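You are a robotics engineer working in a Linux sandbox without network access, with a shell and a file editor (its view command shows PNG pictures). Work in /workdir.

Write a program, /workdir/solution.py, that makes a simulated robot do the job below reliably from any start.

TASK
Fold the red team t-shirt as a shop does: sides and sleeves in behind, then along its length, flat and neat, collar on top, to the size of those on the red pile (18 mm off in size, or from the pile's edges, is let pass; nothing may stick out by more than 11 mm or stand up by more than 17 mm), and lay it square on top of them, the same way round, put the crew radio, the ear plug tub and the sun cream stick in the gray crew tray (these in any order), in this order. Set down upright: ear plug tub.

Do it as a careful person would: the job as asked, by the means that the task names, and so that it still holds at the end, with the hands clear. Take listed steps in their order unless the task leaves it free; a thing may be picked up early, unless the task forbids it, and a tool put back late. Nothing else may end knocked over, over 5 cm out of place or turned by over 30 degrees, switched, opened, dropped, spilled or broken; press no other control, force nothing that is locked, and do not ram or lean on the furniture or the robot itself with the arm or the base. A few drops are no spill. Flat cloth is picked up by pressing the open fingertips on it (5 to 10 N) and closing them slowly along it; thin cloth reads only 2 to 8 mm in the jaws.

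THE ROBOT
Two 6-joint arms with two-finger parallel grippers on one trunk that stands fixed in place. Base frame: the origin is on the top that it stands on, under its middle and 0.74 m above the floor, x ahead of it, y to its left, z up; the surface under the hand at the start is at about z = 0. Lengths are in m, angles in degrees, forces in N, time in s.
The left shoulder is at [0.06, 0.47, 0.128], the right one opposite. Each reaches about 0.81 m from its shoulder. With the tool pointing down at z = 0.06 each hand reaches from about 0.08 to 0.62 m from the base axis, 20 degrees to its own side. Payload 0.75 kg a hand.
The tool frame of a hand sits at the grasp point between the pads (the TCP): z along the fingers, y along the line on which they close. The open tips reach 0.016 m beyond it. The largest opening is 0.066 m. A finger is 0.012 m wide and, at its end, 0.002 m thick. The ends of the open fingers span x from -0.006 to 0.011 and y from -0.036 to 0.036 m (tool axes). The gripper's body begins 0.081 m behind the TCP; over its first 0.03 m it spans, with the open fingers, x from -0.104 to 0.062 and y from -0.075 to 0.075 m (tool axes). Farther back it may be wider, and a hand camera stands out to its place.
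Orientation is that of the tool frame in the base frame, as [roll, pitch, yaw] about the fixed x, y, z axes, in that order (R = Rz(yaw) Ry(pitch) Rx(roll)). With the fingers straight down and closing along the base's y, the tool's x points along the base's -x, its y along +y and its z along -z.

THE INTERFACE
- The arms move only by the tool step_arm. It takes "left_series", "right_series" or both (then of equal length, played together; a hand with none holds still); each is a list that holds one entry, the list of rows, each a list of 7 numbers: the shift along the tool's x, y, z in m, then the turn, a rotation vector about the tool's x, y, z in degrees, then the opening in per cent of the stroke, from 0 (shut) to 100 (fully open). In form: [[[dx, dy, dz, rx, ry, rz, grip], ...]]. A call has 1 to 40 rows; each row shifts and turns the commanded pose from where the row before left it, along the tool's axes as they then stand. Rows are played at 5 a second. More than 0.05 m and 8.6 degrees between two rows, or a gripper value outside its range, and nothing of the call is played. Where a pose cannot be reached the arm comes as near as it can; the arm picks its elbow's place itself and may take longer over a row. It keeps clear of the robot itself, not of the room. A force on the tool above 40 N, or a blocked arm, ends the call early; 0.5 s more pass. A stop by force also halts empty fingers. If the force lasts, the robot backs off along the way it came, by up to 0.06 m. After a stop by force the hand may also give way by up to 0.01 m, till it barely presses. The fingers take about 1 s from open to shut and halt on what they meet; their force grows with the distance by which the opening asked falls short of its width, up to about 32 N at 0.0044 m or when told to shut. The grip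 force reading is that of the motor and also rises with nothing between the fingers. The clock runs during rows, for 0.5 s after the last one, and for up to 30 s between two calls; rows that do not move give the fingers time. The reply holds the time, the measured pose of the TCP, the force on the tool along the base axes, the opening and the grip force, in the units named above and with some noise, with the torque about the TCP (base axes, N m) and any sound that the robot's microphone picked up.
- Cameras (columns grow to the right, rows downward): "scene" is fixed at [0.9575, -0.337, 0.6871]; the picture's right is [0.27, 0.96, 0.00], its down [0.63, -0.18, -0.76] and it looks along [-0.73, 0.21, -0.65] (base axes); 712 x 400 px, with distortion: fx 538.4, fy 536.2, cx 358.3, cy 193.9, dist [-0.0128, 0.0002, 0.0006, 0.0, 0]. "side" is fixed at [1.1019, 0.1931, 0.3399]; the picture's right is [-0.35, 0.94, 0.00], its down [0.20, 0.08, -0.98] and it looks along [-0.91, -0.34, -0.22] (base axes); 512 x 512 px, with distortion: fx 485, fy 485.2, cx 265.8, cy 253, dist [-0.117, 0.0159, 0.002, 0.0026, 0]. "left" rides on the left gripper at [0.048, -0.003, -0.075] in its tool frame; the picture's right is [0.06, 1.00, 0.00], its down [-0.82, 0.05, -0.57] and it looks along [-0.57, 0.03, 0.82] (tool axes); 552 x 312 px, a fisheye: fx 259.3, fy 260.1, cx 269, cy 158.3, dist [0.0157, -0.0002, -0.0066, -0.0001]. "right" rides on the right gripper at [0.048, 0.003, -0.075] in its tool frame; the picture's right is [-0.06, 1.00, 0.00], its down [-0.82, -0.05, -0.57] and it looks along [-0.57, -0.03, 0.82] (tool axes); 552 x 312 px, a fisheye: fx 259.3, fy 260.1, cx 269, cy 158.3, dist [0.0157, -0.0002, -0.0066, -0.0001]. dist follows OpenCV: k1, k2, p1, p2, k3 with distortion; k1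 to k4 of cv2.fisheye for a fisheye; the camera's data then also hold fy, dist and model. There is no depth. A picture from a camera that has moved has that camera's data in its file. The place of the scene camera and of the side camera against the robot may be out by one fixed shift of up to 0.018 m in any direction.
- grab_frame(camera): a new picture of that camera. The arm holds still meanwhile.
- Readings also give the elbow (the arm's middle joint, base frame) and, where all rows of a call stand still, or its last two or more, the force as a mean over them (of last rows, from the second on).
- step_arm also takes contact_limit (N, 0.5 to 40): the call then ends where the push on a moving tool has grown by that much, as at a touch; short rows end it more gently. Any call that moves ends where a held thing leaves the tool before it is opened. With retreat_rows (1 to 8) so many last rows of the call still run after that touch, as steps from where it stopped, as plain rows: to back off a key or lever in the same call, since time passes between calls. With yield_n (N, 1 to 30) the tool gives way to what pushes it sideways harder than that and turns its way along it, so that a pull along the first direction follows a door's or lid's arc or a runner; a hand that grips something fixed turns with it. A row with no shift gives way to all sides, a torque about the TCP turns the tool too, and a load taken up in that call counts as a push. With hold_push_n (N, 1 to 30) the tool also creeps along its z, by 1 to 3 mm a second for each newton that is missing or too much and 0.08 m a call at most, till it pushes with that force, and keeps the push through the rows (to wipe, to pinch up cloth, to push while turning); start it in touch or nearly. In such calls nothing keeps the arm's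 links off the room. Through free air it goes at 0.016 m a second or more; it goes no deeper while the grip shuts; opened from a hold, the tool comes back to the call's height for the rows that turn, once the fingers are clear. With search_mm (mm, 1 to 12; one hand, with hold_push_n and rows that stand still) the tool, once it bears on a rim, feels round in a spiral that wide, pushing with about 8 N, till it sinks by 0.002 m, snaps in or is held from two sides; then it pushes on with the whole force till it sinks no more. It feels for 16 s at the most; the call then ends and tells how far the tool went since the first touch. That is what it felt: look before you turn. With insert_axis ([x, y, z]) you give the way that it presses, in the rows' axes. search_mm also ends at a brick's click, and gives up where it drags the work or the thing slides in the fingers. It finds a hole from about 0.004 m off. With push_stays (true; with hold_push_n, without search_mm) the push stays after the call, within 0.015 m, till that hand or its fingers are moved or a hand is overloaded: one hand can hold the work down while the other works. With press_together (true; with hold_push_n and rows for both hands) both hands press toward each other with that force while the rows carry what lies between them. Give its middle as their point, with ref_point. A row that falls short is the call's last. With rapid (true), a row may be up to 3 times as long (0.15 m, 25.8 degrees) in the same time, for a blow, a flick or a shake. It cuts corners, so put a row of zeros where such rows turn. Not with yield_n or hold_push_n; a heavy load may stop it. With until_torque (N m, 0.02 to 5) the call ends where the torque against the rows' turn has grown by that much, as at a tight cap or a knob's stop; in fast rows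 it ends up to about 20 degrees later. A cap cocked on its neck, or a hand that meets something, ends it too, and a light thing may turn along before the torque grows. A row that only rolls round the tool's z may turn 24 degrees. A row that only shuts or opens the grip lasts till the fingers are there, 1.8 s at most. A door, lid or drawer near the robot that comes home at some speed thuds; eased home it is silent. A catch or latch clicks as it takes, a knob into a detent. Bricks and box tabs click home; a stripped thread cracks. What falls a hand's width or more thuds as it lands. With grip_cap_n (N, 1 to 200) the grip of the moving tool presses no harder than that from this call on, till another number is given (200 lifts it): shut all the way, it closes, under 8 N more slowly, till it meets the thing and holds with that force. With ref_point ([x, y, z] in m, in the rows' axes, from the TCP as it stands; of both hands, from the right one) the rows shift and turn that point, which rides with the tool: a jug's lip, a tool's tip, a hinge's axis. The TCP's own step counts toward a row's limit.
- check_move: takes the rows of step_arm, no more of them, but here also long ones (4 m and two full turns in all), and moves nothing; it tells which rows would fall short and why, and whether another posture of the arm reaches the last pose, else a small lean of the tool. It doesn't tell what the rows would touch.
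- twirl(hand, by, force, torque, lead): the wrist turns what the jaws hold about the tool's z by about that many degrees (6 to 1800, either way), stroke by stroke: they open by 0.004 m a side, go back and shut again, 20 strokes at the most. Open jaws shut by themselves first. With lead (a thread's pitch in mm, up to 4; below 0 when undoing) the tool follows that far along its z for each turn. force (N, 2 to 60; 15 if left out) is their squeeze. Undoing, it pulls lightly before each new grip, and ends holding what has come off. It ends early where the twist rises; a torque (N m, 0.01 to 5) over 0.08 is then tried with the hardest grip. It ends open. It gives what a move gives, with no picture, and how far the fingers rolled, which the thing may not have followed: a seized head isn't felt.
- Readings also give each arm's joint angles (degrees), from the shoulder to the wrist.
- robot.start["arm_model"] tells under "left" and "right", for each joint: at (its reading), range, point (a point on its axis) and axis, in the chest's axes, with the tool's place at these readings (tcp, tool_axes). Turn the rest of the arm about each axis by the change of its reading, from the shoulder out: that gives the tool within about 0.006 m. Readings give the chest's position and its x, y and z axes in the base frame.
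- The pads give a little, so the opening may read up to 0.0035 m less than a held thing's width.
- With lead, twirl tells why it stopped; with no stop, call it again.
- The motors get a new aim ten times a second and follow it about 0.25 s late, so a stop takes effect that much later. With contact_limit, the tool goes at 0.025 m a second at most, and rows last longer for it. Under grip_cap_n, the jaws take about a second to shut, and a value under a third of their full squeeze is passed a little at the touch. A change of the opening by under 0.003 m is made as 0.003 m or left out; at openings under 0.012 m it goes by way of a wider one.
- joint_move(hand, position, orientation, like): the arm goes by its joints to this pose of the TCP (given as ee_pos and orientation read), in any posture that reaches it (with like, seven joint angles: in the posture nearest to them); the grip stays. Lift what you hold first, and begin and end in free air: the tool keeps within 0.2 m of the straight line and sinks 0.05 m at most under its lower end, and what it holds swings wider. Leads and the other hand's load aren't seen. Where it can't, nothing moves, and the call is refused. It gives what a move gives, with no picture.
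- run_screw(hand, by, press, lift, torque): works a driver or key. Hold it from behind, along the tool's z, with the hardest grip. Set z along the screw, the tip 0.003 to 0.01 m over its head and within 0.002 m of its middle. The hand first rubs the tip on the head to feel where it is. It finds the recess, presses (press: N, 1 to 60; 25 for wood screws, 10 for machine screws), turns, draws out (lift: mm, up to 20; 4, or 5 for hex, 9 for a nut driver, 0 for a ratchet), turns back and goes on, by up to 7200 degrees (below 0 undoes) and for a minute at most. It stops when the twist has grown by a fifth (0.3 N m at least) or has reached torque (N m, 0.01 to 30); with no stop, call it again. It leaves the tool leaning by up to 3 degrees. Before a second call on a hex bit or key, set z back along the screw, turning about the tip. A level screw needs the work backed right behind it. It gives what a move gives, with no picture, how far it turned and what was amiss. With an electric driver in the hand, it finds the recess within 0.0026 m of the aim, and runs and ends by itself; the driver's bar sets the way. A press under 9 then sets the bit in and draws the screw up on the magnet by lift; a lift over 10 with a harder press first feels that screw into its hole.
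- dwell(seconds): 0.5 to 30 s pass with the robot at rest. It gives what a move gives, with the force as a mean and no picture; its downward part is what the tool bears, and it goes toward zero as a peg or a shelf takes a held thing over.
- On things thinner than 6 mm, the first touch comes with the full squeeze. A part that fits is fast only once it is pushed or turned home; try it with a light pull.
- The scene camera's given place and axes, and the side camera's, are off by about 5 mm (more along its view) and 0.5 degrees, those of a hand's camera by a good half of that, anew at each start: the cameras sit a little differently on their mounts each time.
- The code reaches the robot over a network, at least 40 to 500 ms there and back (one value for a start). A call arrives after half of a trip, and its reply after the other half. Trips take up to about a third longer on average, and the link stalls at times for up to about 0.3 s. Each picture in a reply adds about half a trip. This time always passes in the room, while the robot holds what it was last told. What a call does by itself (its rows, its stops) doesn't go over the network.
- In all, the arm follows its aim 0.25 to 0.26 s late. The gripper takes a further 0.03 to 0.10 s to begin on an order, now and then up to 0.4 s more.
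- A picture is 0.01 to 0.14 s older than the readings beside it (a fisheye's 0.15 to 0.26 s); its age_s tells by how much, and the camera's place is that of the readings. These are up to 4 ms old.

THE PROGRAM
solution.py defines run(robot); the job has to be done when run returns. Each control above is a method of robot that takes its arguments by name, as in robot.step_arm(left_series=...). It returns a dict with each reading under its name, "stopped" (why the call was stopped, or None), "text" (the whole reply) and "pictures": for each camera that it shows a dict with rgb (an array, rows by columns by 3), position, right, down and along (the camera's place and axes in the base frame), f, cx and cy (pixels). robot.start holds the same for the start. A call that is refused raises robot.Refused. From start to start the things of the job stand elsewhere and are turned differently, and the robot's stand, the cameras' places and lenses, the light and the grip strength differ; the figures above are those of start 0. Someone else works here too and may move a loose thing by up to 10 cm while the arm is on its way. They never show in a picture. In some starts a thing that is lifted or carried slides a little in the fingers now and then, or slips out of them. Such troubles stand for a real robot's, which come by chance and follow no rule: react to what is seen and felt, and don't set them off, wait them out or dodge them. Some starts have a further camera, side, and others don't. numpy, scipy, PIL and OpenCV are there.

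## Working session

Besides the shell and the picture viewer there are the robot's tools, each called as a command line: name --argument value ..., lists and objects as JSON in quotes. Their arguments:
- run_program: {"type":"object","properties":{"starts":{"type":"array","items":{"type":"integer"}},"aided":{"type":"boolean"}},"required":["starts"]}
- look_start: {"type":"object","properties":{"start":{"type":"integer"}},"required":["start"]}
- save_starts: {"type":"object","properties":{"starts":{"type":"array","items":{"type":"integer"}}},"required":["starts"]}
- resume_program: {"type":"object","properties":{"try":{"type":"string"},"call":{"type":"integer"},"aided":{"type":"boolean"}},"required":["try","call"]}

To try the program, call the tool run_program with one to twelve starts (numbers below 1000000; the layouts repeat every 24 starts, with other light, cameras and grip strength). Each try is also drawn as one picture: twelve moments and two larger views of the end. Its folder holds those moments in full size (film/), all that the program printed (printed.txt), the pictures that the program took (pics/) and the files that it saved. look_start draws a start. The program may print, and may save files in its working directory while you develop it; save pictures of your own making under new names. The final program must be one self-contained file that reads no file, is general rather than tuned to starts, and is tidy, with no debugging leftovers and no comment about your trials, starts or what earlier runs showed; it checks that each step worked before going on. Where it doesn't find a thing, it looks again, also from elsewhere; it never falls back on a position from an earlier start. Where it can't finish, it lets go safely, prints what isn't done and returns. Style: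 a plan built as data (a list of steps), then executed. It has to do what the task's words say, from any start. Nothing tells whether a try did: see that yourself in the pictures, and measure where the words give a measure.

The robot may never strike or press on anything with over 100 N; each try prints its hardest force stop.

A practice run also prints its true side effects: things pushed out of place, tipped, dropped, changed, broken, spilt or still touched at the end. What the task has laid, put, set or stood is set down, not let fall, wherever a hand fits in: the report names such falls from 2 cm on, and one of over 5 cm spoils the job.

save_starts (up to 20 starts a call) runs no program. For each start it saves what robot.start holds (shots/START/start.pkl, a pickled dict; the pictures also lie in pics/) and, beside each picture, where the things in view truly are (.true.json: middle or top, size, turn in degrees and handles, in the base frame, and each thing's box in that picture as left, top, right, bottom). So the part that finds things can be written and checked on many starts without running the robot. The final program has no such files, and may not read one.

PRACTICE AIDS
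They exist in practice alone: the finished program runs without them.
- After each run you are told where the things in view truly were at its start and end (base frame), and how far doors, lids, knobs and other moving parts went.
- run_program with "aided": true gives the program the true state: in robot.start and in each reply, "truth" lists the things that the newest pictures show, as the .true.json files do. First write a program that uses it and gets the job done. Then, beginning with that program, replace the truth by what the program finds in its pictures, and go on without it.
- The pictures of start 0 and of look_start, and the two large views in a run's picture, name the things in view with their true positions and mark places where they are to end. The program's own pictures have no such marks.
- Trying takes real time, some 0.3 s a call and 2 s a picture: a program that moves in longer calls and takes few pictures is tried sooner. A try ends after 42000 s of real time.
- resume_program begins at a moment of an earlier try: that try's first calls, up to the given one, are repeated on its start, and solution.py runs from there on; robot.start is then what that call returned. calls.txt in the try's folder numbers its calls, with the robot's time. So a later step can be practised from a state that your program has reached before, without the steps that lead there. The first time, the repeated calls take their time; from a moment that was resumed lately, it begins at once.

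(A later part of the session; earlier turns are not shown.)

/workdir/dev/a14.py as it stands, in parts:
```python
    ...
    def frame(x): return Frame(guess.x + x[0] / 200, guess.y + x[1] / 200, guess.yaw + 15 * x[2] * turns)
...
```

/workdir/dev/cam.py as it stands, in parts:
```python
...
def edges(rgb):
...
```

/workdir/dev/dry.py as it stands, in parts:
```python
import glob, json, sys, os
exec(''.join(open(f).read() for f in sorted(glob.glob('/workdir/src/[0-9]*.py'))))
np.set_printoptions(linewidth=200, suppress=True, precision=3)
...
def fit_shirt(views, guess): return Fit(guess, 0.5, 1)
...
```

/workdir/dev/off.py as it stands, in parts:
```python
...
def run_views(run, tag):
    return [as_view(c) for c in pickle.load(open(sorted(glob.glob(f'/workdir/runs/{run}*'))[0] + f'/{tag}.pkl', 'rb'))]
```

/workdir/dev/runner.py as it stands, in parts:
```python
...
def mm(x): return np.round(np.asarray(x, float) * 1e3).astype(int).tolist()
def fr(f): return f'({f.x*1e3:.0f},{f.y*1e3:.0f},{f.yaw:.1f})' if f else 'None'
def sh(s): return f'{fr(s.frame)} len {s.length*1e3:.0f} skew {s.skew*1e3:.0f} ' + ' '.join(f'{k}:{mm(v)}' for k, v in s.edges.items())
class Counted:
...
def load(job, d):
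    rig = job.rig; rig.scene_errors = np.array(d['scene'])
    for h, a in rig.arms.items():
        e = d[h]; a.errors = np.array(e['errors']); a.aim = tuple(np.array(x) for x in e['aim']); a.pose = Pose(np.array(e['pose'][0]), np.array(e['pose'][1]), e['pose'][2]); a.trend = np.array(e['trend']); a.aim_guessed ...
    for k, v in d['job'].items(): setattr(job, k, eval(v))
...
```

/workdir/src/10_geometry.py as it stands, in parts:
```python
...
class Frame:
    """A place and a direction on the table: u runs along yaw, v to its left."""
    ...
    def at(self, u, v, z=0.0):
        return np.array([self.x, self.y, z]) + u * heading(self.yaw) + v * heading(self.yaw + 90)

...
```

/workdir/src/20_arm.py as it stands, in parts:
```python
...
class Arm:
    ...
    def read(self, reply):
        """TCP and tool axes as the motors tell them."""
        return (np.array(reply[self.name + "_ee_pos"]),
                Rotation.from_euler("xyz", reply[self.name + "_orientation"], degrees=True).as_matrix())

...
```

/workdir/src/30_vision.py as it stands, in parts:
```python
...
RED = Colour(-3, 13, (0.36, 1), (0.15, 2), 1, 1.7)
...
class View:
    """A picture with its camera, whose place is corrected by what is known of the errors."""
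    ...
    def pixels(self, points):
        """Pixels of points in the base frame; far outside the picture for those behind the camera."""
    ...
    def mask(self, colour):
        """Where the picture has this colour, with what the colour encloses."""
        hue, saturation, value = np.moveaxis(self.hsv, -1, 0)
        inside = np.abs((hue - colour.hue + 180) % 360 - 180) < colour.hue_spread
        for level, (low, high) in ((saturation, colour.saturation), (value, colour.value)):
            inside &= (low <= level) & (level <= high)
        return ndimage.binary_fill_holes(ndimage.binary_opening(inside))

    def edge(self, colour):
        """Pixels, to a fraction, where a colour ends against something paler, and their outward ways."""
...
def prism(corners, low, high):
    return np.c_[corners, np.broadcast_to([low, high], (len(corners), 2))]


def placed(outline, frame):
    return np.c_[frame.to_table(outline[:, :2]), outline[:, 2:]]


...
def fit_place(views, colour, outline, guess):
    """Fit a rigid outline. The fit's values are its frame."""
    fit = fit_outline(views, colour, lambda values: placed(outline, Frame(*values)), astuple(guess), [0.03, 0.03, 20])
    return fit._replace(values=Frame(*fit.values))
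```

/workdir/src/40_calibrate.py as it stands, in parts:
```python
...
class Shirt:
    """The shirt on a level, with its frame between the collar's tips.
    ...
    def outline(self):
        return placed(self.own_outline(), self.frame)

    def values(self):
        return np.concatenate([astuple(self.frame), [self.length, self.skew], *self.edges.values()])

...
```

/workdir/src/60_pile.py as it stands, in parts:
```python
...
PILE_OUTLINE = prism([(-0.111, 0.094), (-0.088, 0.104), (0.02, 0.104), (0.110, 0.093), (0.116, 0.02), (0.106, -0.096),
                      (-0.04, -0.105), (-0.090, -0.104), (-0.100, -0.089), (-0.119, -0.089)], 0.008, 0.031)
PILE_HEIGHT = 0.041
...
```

View /workdir/view/a.png

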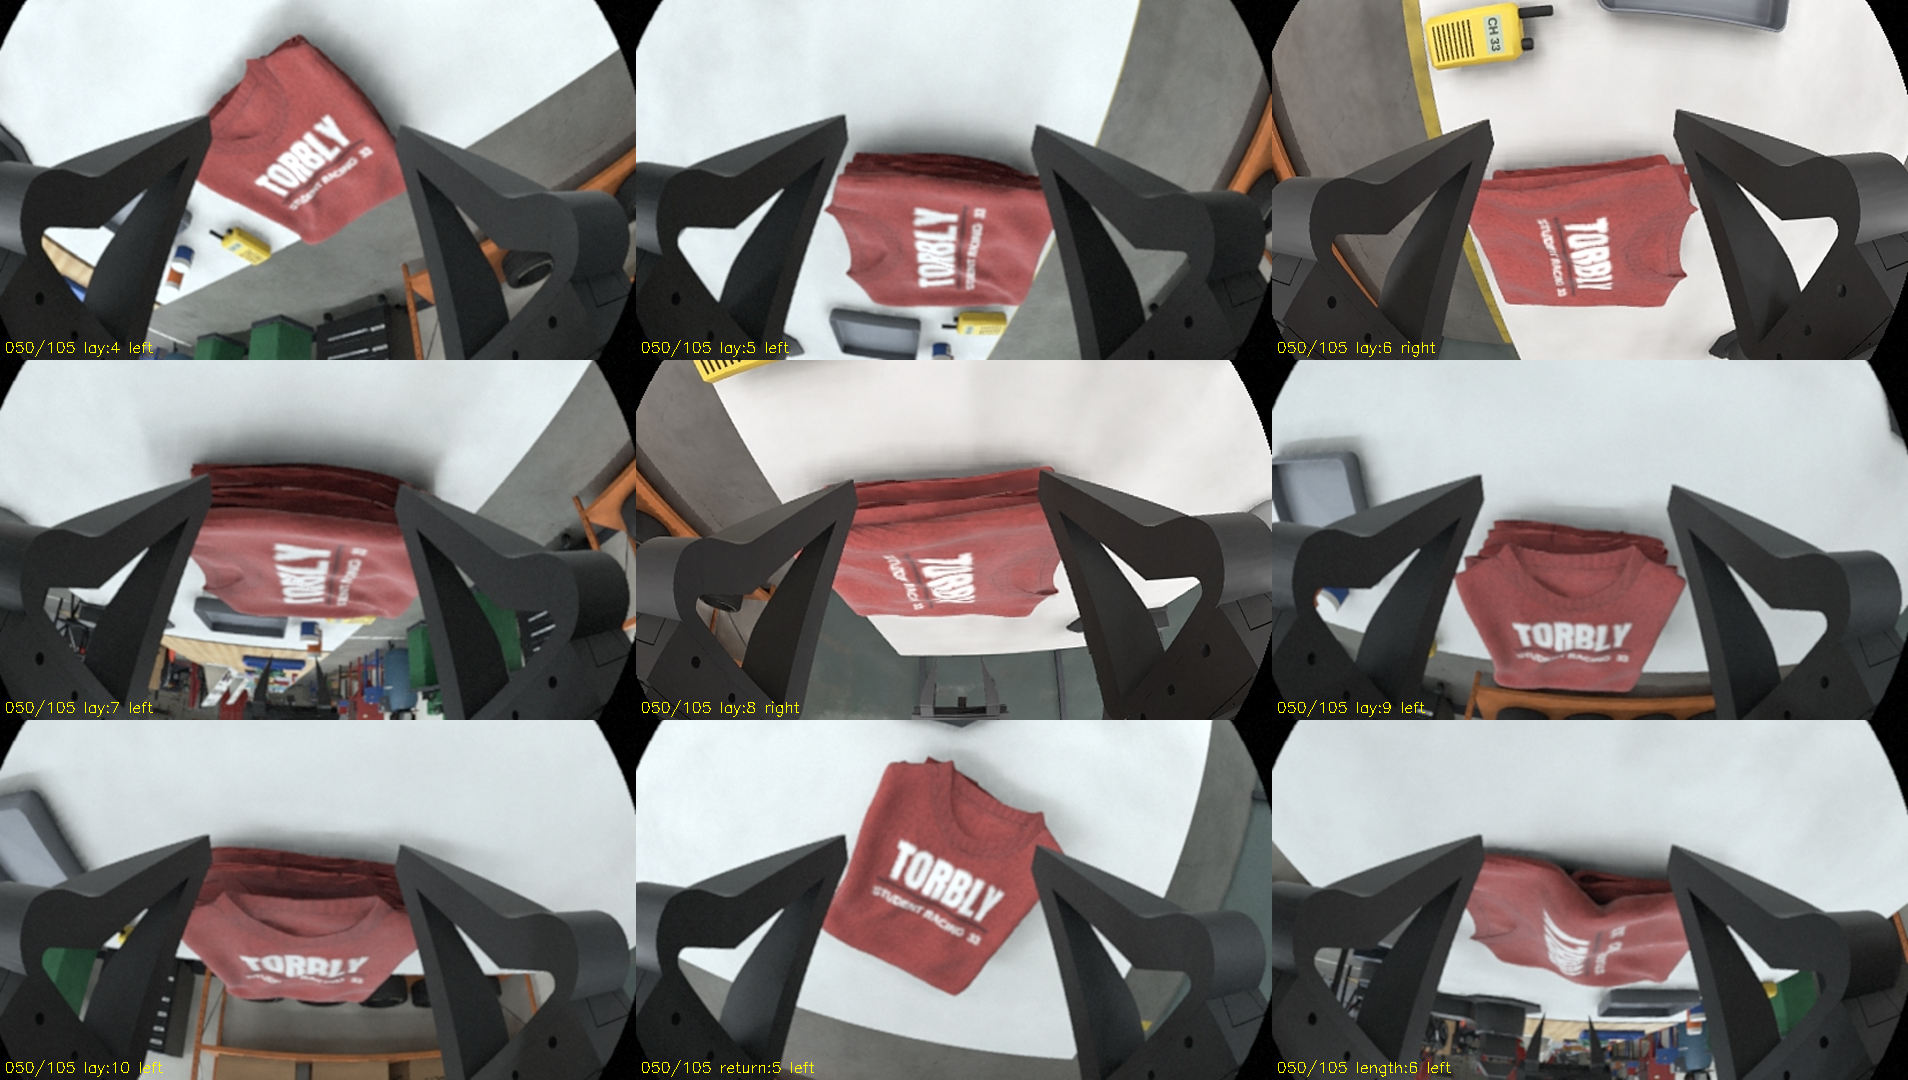

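```bash
cd /workdir && cat > dev/fv.py <<'E'
import glob, json, sys, os, pickle
exec(''.join(open(f).read() for f in sorted(glob.glob('/workdir/src/[0-9]*.py'))))
np.set_printoptions(linewidth=200, suppress=True, precision=3)
class R0: scene_errors = np.zeros(6)
def mk(c): return View(R0, 'fixed', c)
def views(run, step): return [mk(c) for c in pickle.load(open(glob.glob(f'/workdir/runs/{run}*')[0] + f'/{step}.pkl', 'rb'))]
def mm(x): return np.round(np.asarray(x, float) * 1e3).astype(int).tolist()
def fr(f): return f'({f.x*1e3:.0f},{f.y*1e3:.0f},{f.yaw:.1f})' if f else 'None'
def sh(s): return f'{fr(s.frame)} len {s.length*1e3:.0f} skew {s.skew*1e3:.0f} ' + ' '.join(f'{k}:{mm(v)}' for k, v in s.edges.items())
def draw(v, outlines, H=420, colour=RED):
    im = v.picture['rgb'][:, :, ::-1].copy(); k = 3
    im = cv2.resize(im, None, fx=k, fy=k, interpolation=cv2.INTER_CUBIC)
    allp = []
    for o, col in outlines:
        for lv in (2, 3):
            cl = np.vstack([o, o[:1]]); P = np.vstack([np.linspace(a, b, 8) for a, b in zip(cl, cl[1:])])
            px = v.pixels(P[:, [0, 1, lv]]); allp.append(px)
            cv2.polylines(im, [np.round((px + .5) * k - .5).astype(np.int32)], False, col, 1, cv2.LINE_AA)
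    for p in v.edge(colour)[0]: cv2.circle(im, tuple(np.round((p + .5) * k - .5).astype(int)), 1, (0, 255, 255), -1)
    P = np.vstack(allp); P = P[P[:, 0] > -1000] * k; lo = np.maximum(P.min(0) - 40, 0).astype(int); hi = (P.max(0) + 40).astype(int)
    im = im[lo[1]:hi[1], lo[0]:hi[0]]
    return cv2.resize(im, (int(im.shape[1] * H / im.shape[0]), H), interpolation=cv2.INTER_AREA)
def sheet(ims, cols, out='/workdir/view/a.png'):
    rows = [np.hstack(ims[i:i + cols]) for i in range(0, len(ims), cols)]; W = max(r.shape[1] for r in rows)
    cv2.imwrite(out, np.vstack([np.pad(r, ((0, 0), (0, W - r.shape[1]), (0, 0))) for r in rows]))
E
cat > dev/e40.py <<'E'
exec(open('/workdir/dev/fv.py').read())
L = views('050', 'lay'); R = views('050', 'return')
G = [(486,41,1.4),(479,190,-2.6),(480,219,-6.1),(457,365,9.8),(424,506,-.9),(357,522,-12.5),(358,532,-16.2)]
ST = prism(PILE_OUTLINE[:, :2], 0.008, 0.062)
ims = []
for v, g in zip([L[4]] + R[:6], G):
    g = Frame(g[0] / 1e3, g[1] / 1e3, g[2]); f = fit_place([v], RED, ST, g)
    print(fr(g), fr(f.values), f'{f.misfit:.1f} {f.seen:.2f}')
    ims.append(draw(v, [(placed(ST, f.values), (0, 255, 0))]))
sheet(ims, 4)
E
python3 dev/e40.py
```

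```text
(486,41,1.4) (487,40,2.1) 1.2 0.48
(479,190,-2.6) (476,191,-2.0) 1.9 0.38
(480,219,-6.1) (476,224,-6.2) 1.8 0.45
(457,365,9.8) (454,368,8.3) 4.1 0.40
(424,506,-0.9) (420,509,-1.4) 3.8 0.48
(357,522,-12.5) (360,520,-5.4) 4.4 0.48
(358,532,-16.2) (364,529,-10.1) 3.1 0.50
```

View /workdir/view/a.png

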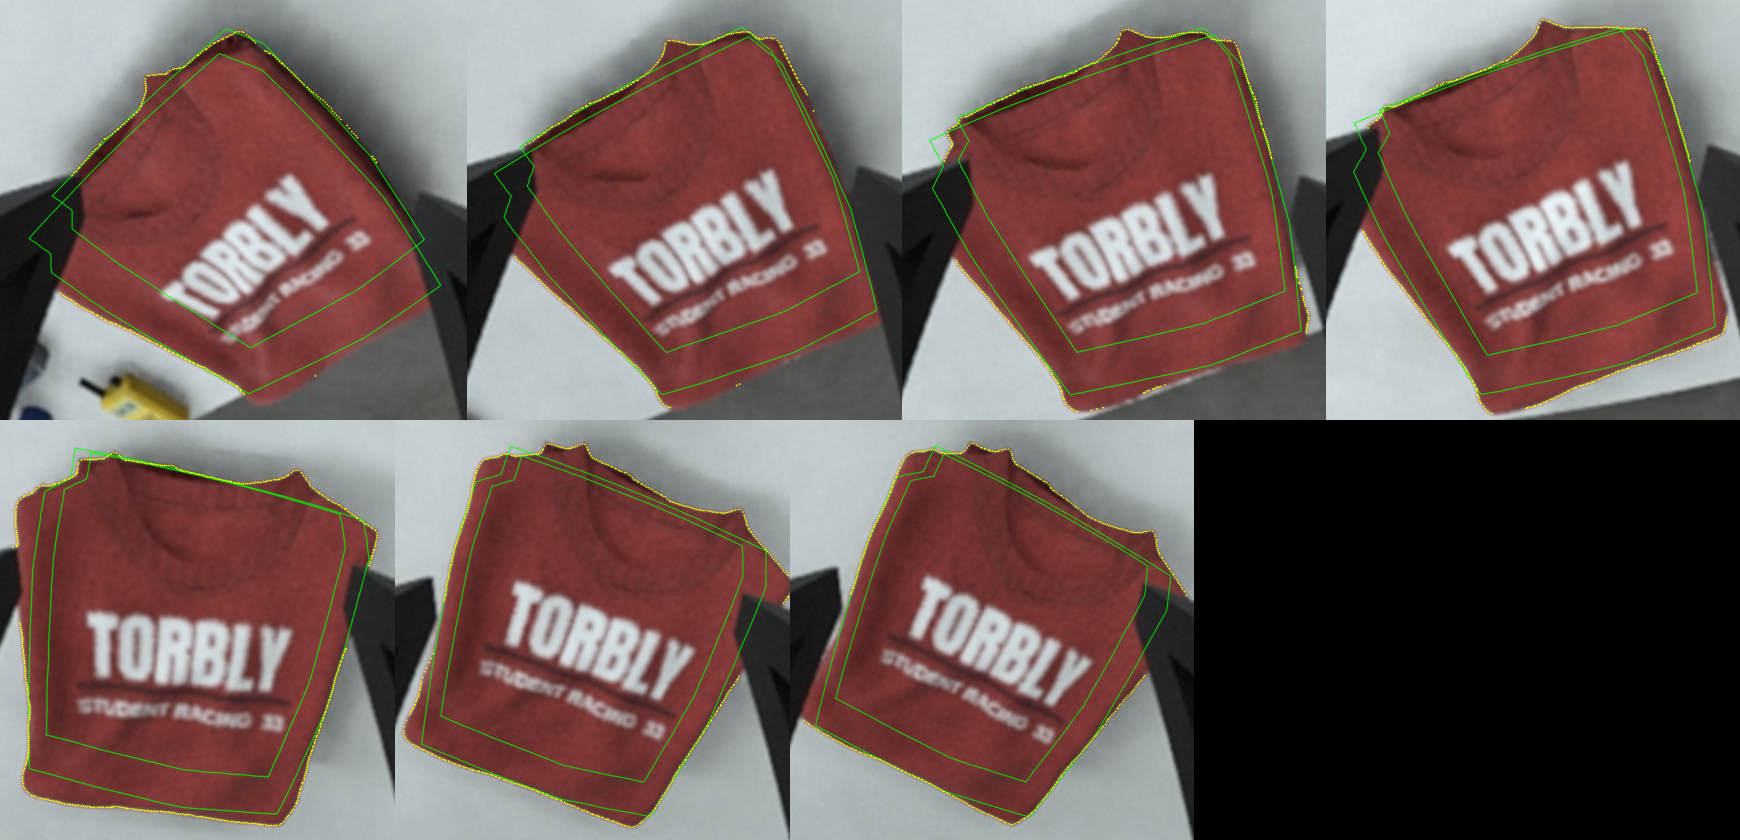

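```bash
cd /workdir && cat > dev/e41.py <<'E'
exec(open('/workdir/dev/fv.py').read())
L = views('050', 'lay'); R = views('050', 'return')
for run, st, i in (('050','lay',4),('050','lay',5),('050','lay',6),('044','lay',0),('044','fetch',-3)):
    v = views(run, st)[i]; m = v.mask(RED)
    floor = v.pixels(np.array([[0.8, 0.0, -0.74],[1.5,0,-0.74],[1.5,.4,-.74],[2,-.5,-.74]]))
    print(run, st, i, 'red', np.median(v.rgb[m], 0), 'floor', [v.rgb[int(p[1]), int(p[0])].round(2).tolist() for p in floor if 0 < p[0] < 552 and 0 < p[1] < 312], 'finger', v.rgb[150, 130].round(2), v.rgb[150, 420].round(2), v.rgb[200,440].round(2))
pile = Frame(.486, .041, 1.4)
g = Shirt(Frame(*pile.at(0.118 - 0.25, 0)[:2], 1.4), 0.25, {-1: np.full(3, .106), 1: np.full(3, .106)}, level=PILE_HEIGHT)
ims = []
for idx in ([4], [5, 6], [4, 5, 6], [4, 5, 6, 9]):
    f = fit_shirt([L[i] for i in idx], g); print(idx, sh(f.values), f'{f.misfit:.1f} {f.seen:.2f}')
for i in (4, 5, 6, 9): ims.append(draw(L[i], [(f.values.outline(), (0, 255, 0))]))
G = [(479,190,-2.6),(480,219,-6.1),(457,365,9.8),(424,506,-.9),(357,522,-12.5),(358,532,-16.2)]
for v, p in zip(R, G):
    p = Frame(p[0] / 1e3, p[1] / 1e3, p[2]); f = fit_shirt([v], replace(g, frame=Frame(*p.at(-.132, 0)[:2], p.yaw))); print(sh(f.values), f'{f.misfit:.1f} {f.seen:.2f}', mm(f.values.frame.at(.132,0)))
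    ims.append(draw(v, [(f.values.outline(), (0, 255, 0))]))
sheet(ims, 4)
E
python3 dev/e41.py
```

```text
050 lay 4 red [0.665 0.297 0.29 ] floor [[0.25999999046325684, 0.10000000149011612, 0.10000000149011612], [0.05000000074505806, 0.05999999865889549, 0.05999999865889549], [0.4099999964237213, 0.38999998569488525, 0.3700000047683716], [0.41999998688697815, 0.4099999964237213, 0.38999998569488525]] finger [0.11 0.1  0.1 ] [0.25 0.26 0.25] [0.17 0.17 0.17]
050 lay 5 red [0.655 0.308 0.305] floor [[0.9399999976158142, 0.9399999976158142, 0.9300000071525574], [0.4699999988079071, 0.46000000834465027, 0.4300000071525574], [0.44999998807907104, 0.4300000071525574, 0.4099999964237213], [0.12999999523162842, 0.12999999523162842, 0.12999999523162842]] finger [0.1  0.1  0.09] [0.2  0.2  0.19] [0.14 0.13 0.13]
050 lay 6 red [0.681 0.319 0.313] floor [[0.6299999952316284, 0.6200000047683716, 0.6100000143051147], [0.46000000834465027, 0.4399999976158142, 0.41999998688697815], [0.25999999046325684, 0.25, 0.23999999463558197]] finger [0.15 0.14 0.14] [0.14 0.13 0.13] [1.   0.99 0.99]
044 lay 0 red [0.644 0.295 0.292] floor [[0.9200000166893005, 0.9200000166893005, 0.9200000166893005], [0.8299999833106995, 0.8299999833106995, 0.8199999928474426], [0.0, 0.0, 0.0], [0.4300000071525574, 0.3799999952316284, 0.3499999940395355]] finger [0.17 0.15 0.16] [0.24 0.24 0.24] [0.15 0.15 0.15]
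044 fetch -3 red [0.666 0.282 0.276] floor [[0.3499999940395355, 0.3400000035762787, 0.3400000035762787], [0.17000000178813934, 0.17000000178813934, 0.17000000178813934], [0.4300000071525574, 0.4099999964237213, 0.4000000059604645], [0.41999998688697815, 0.3100000023841858, 0.25999999046325684]] finger [0.12 0.11 0.11] [0.27 0.26 0.27] [0.18 0.18 0.18]
[4] (352,31,4.7) len 257 skew 8 -1:[117, 103, 94] 1:[113, 112, 90] 0.8 0.51
[5, 6] (355,34,1.1) len 253 skew -3 -1:[111, 112, 96] 1:[115, 103, 101] 2.7 0.86
[4, 5, 6] (356,33,3.0) len 252 skew 0 -1:[115, 100, 93] 1:[115, 100, 93] 2.5 0.94
[4, 5, 6, 9] (355,32,3.4) len 253 skew 1 -1:[115, 101, 91] 1:[115, 102, 91] 3.0 0.95
(342,189,0.7) len 255 skew 7 -1:[117, 102, 95] 1:[113, 110, 91] 1.0 0.46 [474, 190, 0]
(344,225,-2.4) len 250 skew 3 -1:[118, 102, 97] 1:[115, 107, 94] 0.9 0.62 [476, 220, 0]
(326,336,12.7) len 252 skew 2 -1:[115, 103, 96] 1:[113, 107, 94] 0.7 0.74 [454, 365, 0]
(290,501,2.3) len 252 skew 1 -1:[114, 102, 97] 1:[113, 104, 96] 0.9 0.83 [422, 507, 0]
(225,544,-10.2) len 251 skew -0 -1:[114, 103, 98] 1:[113, 104, 97] 0.7 0.87 [355, 521, 0]
(230,565,-14.9) len 251 skew -0 -1:[113, 103, 98] 1:[112, 104, 97] 0.8 0.80 [357, 530, 0]
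```

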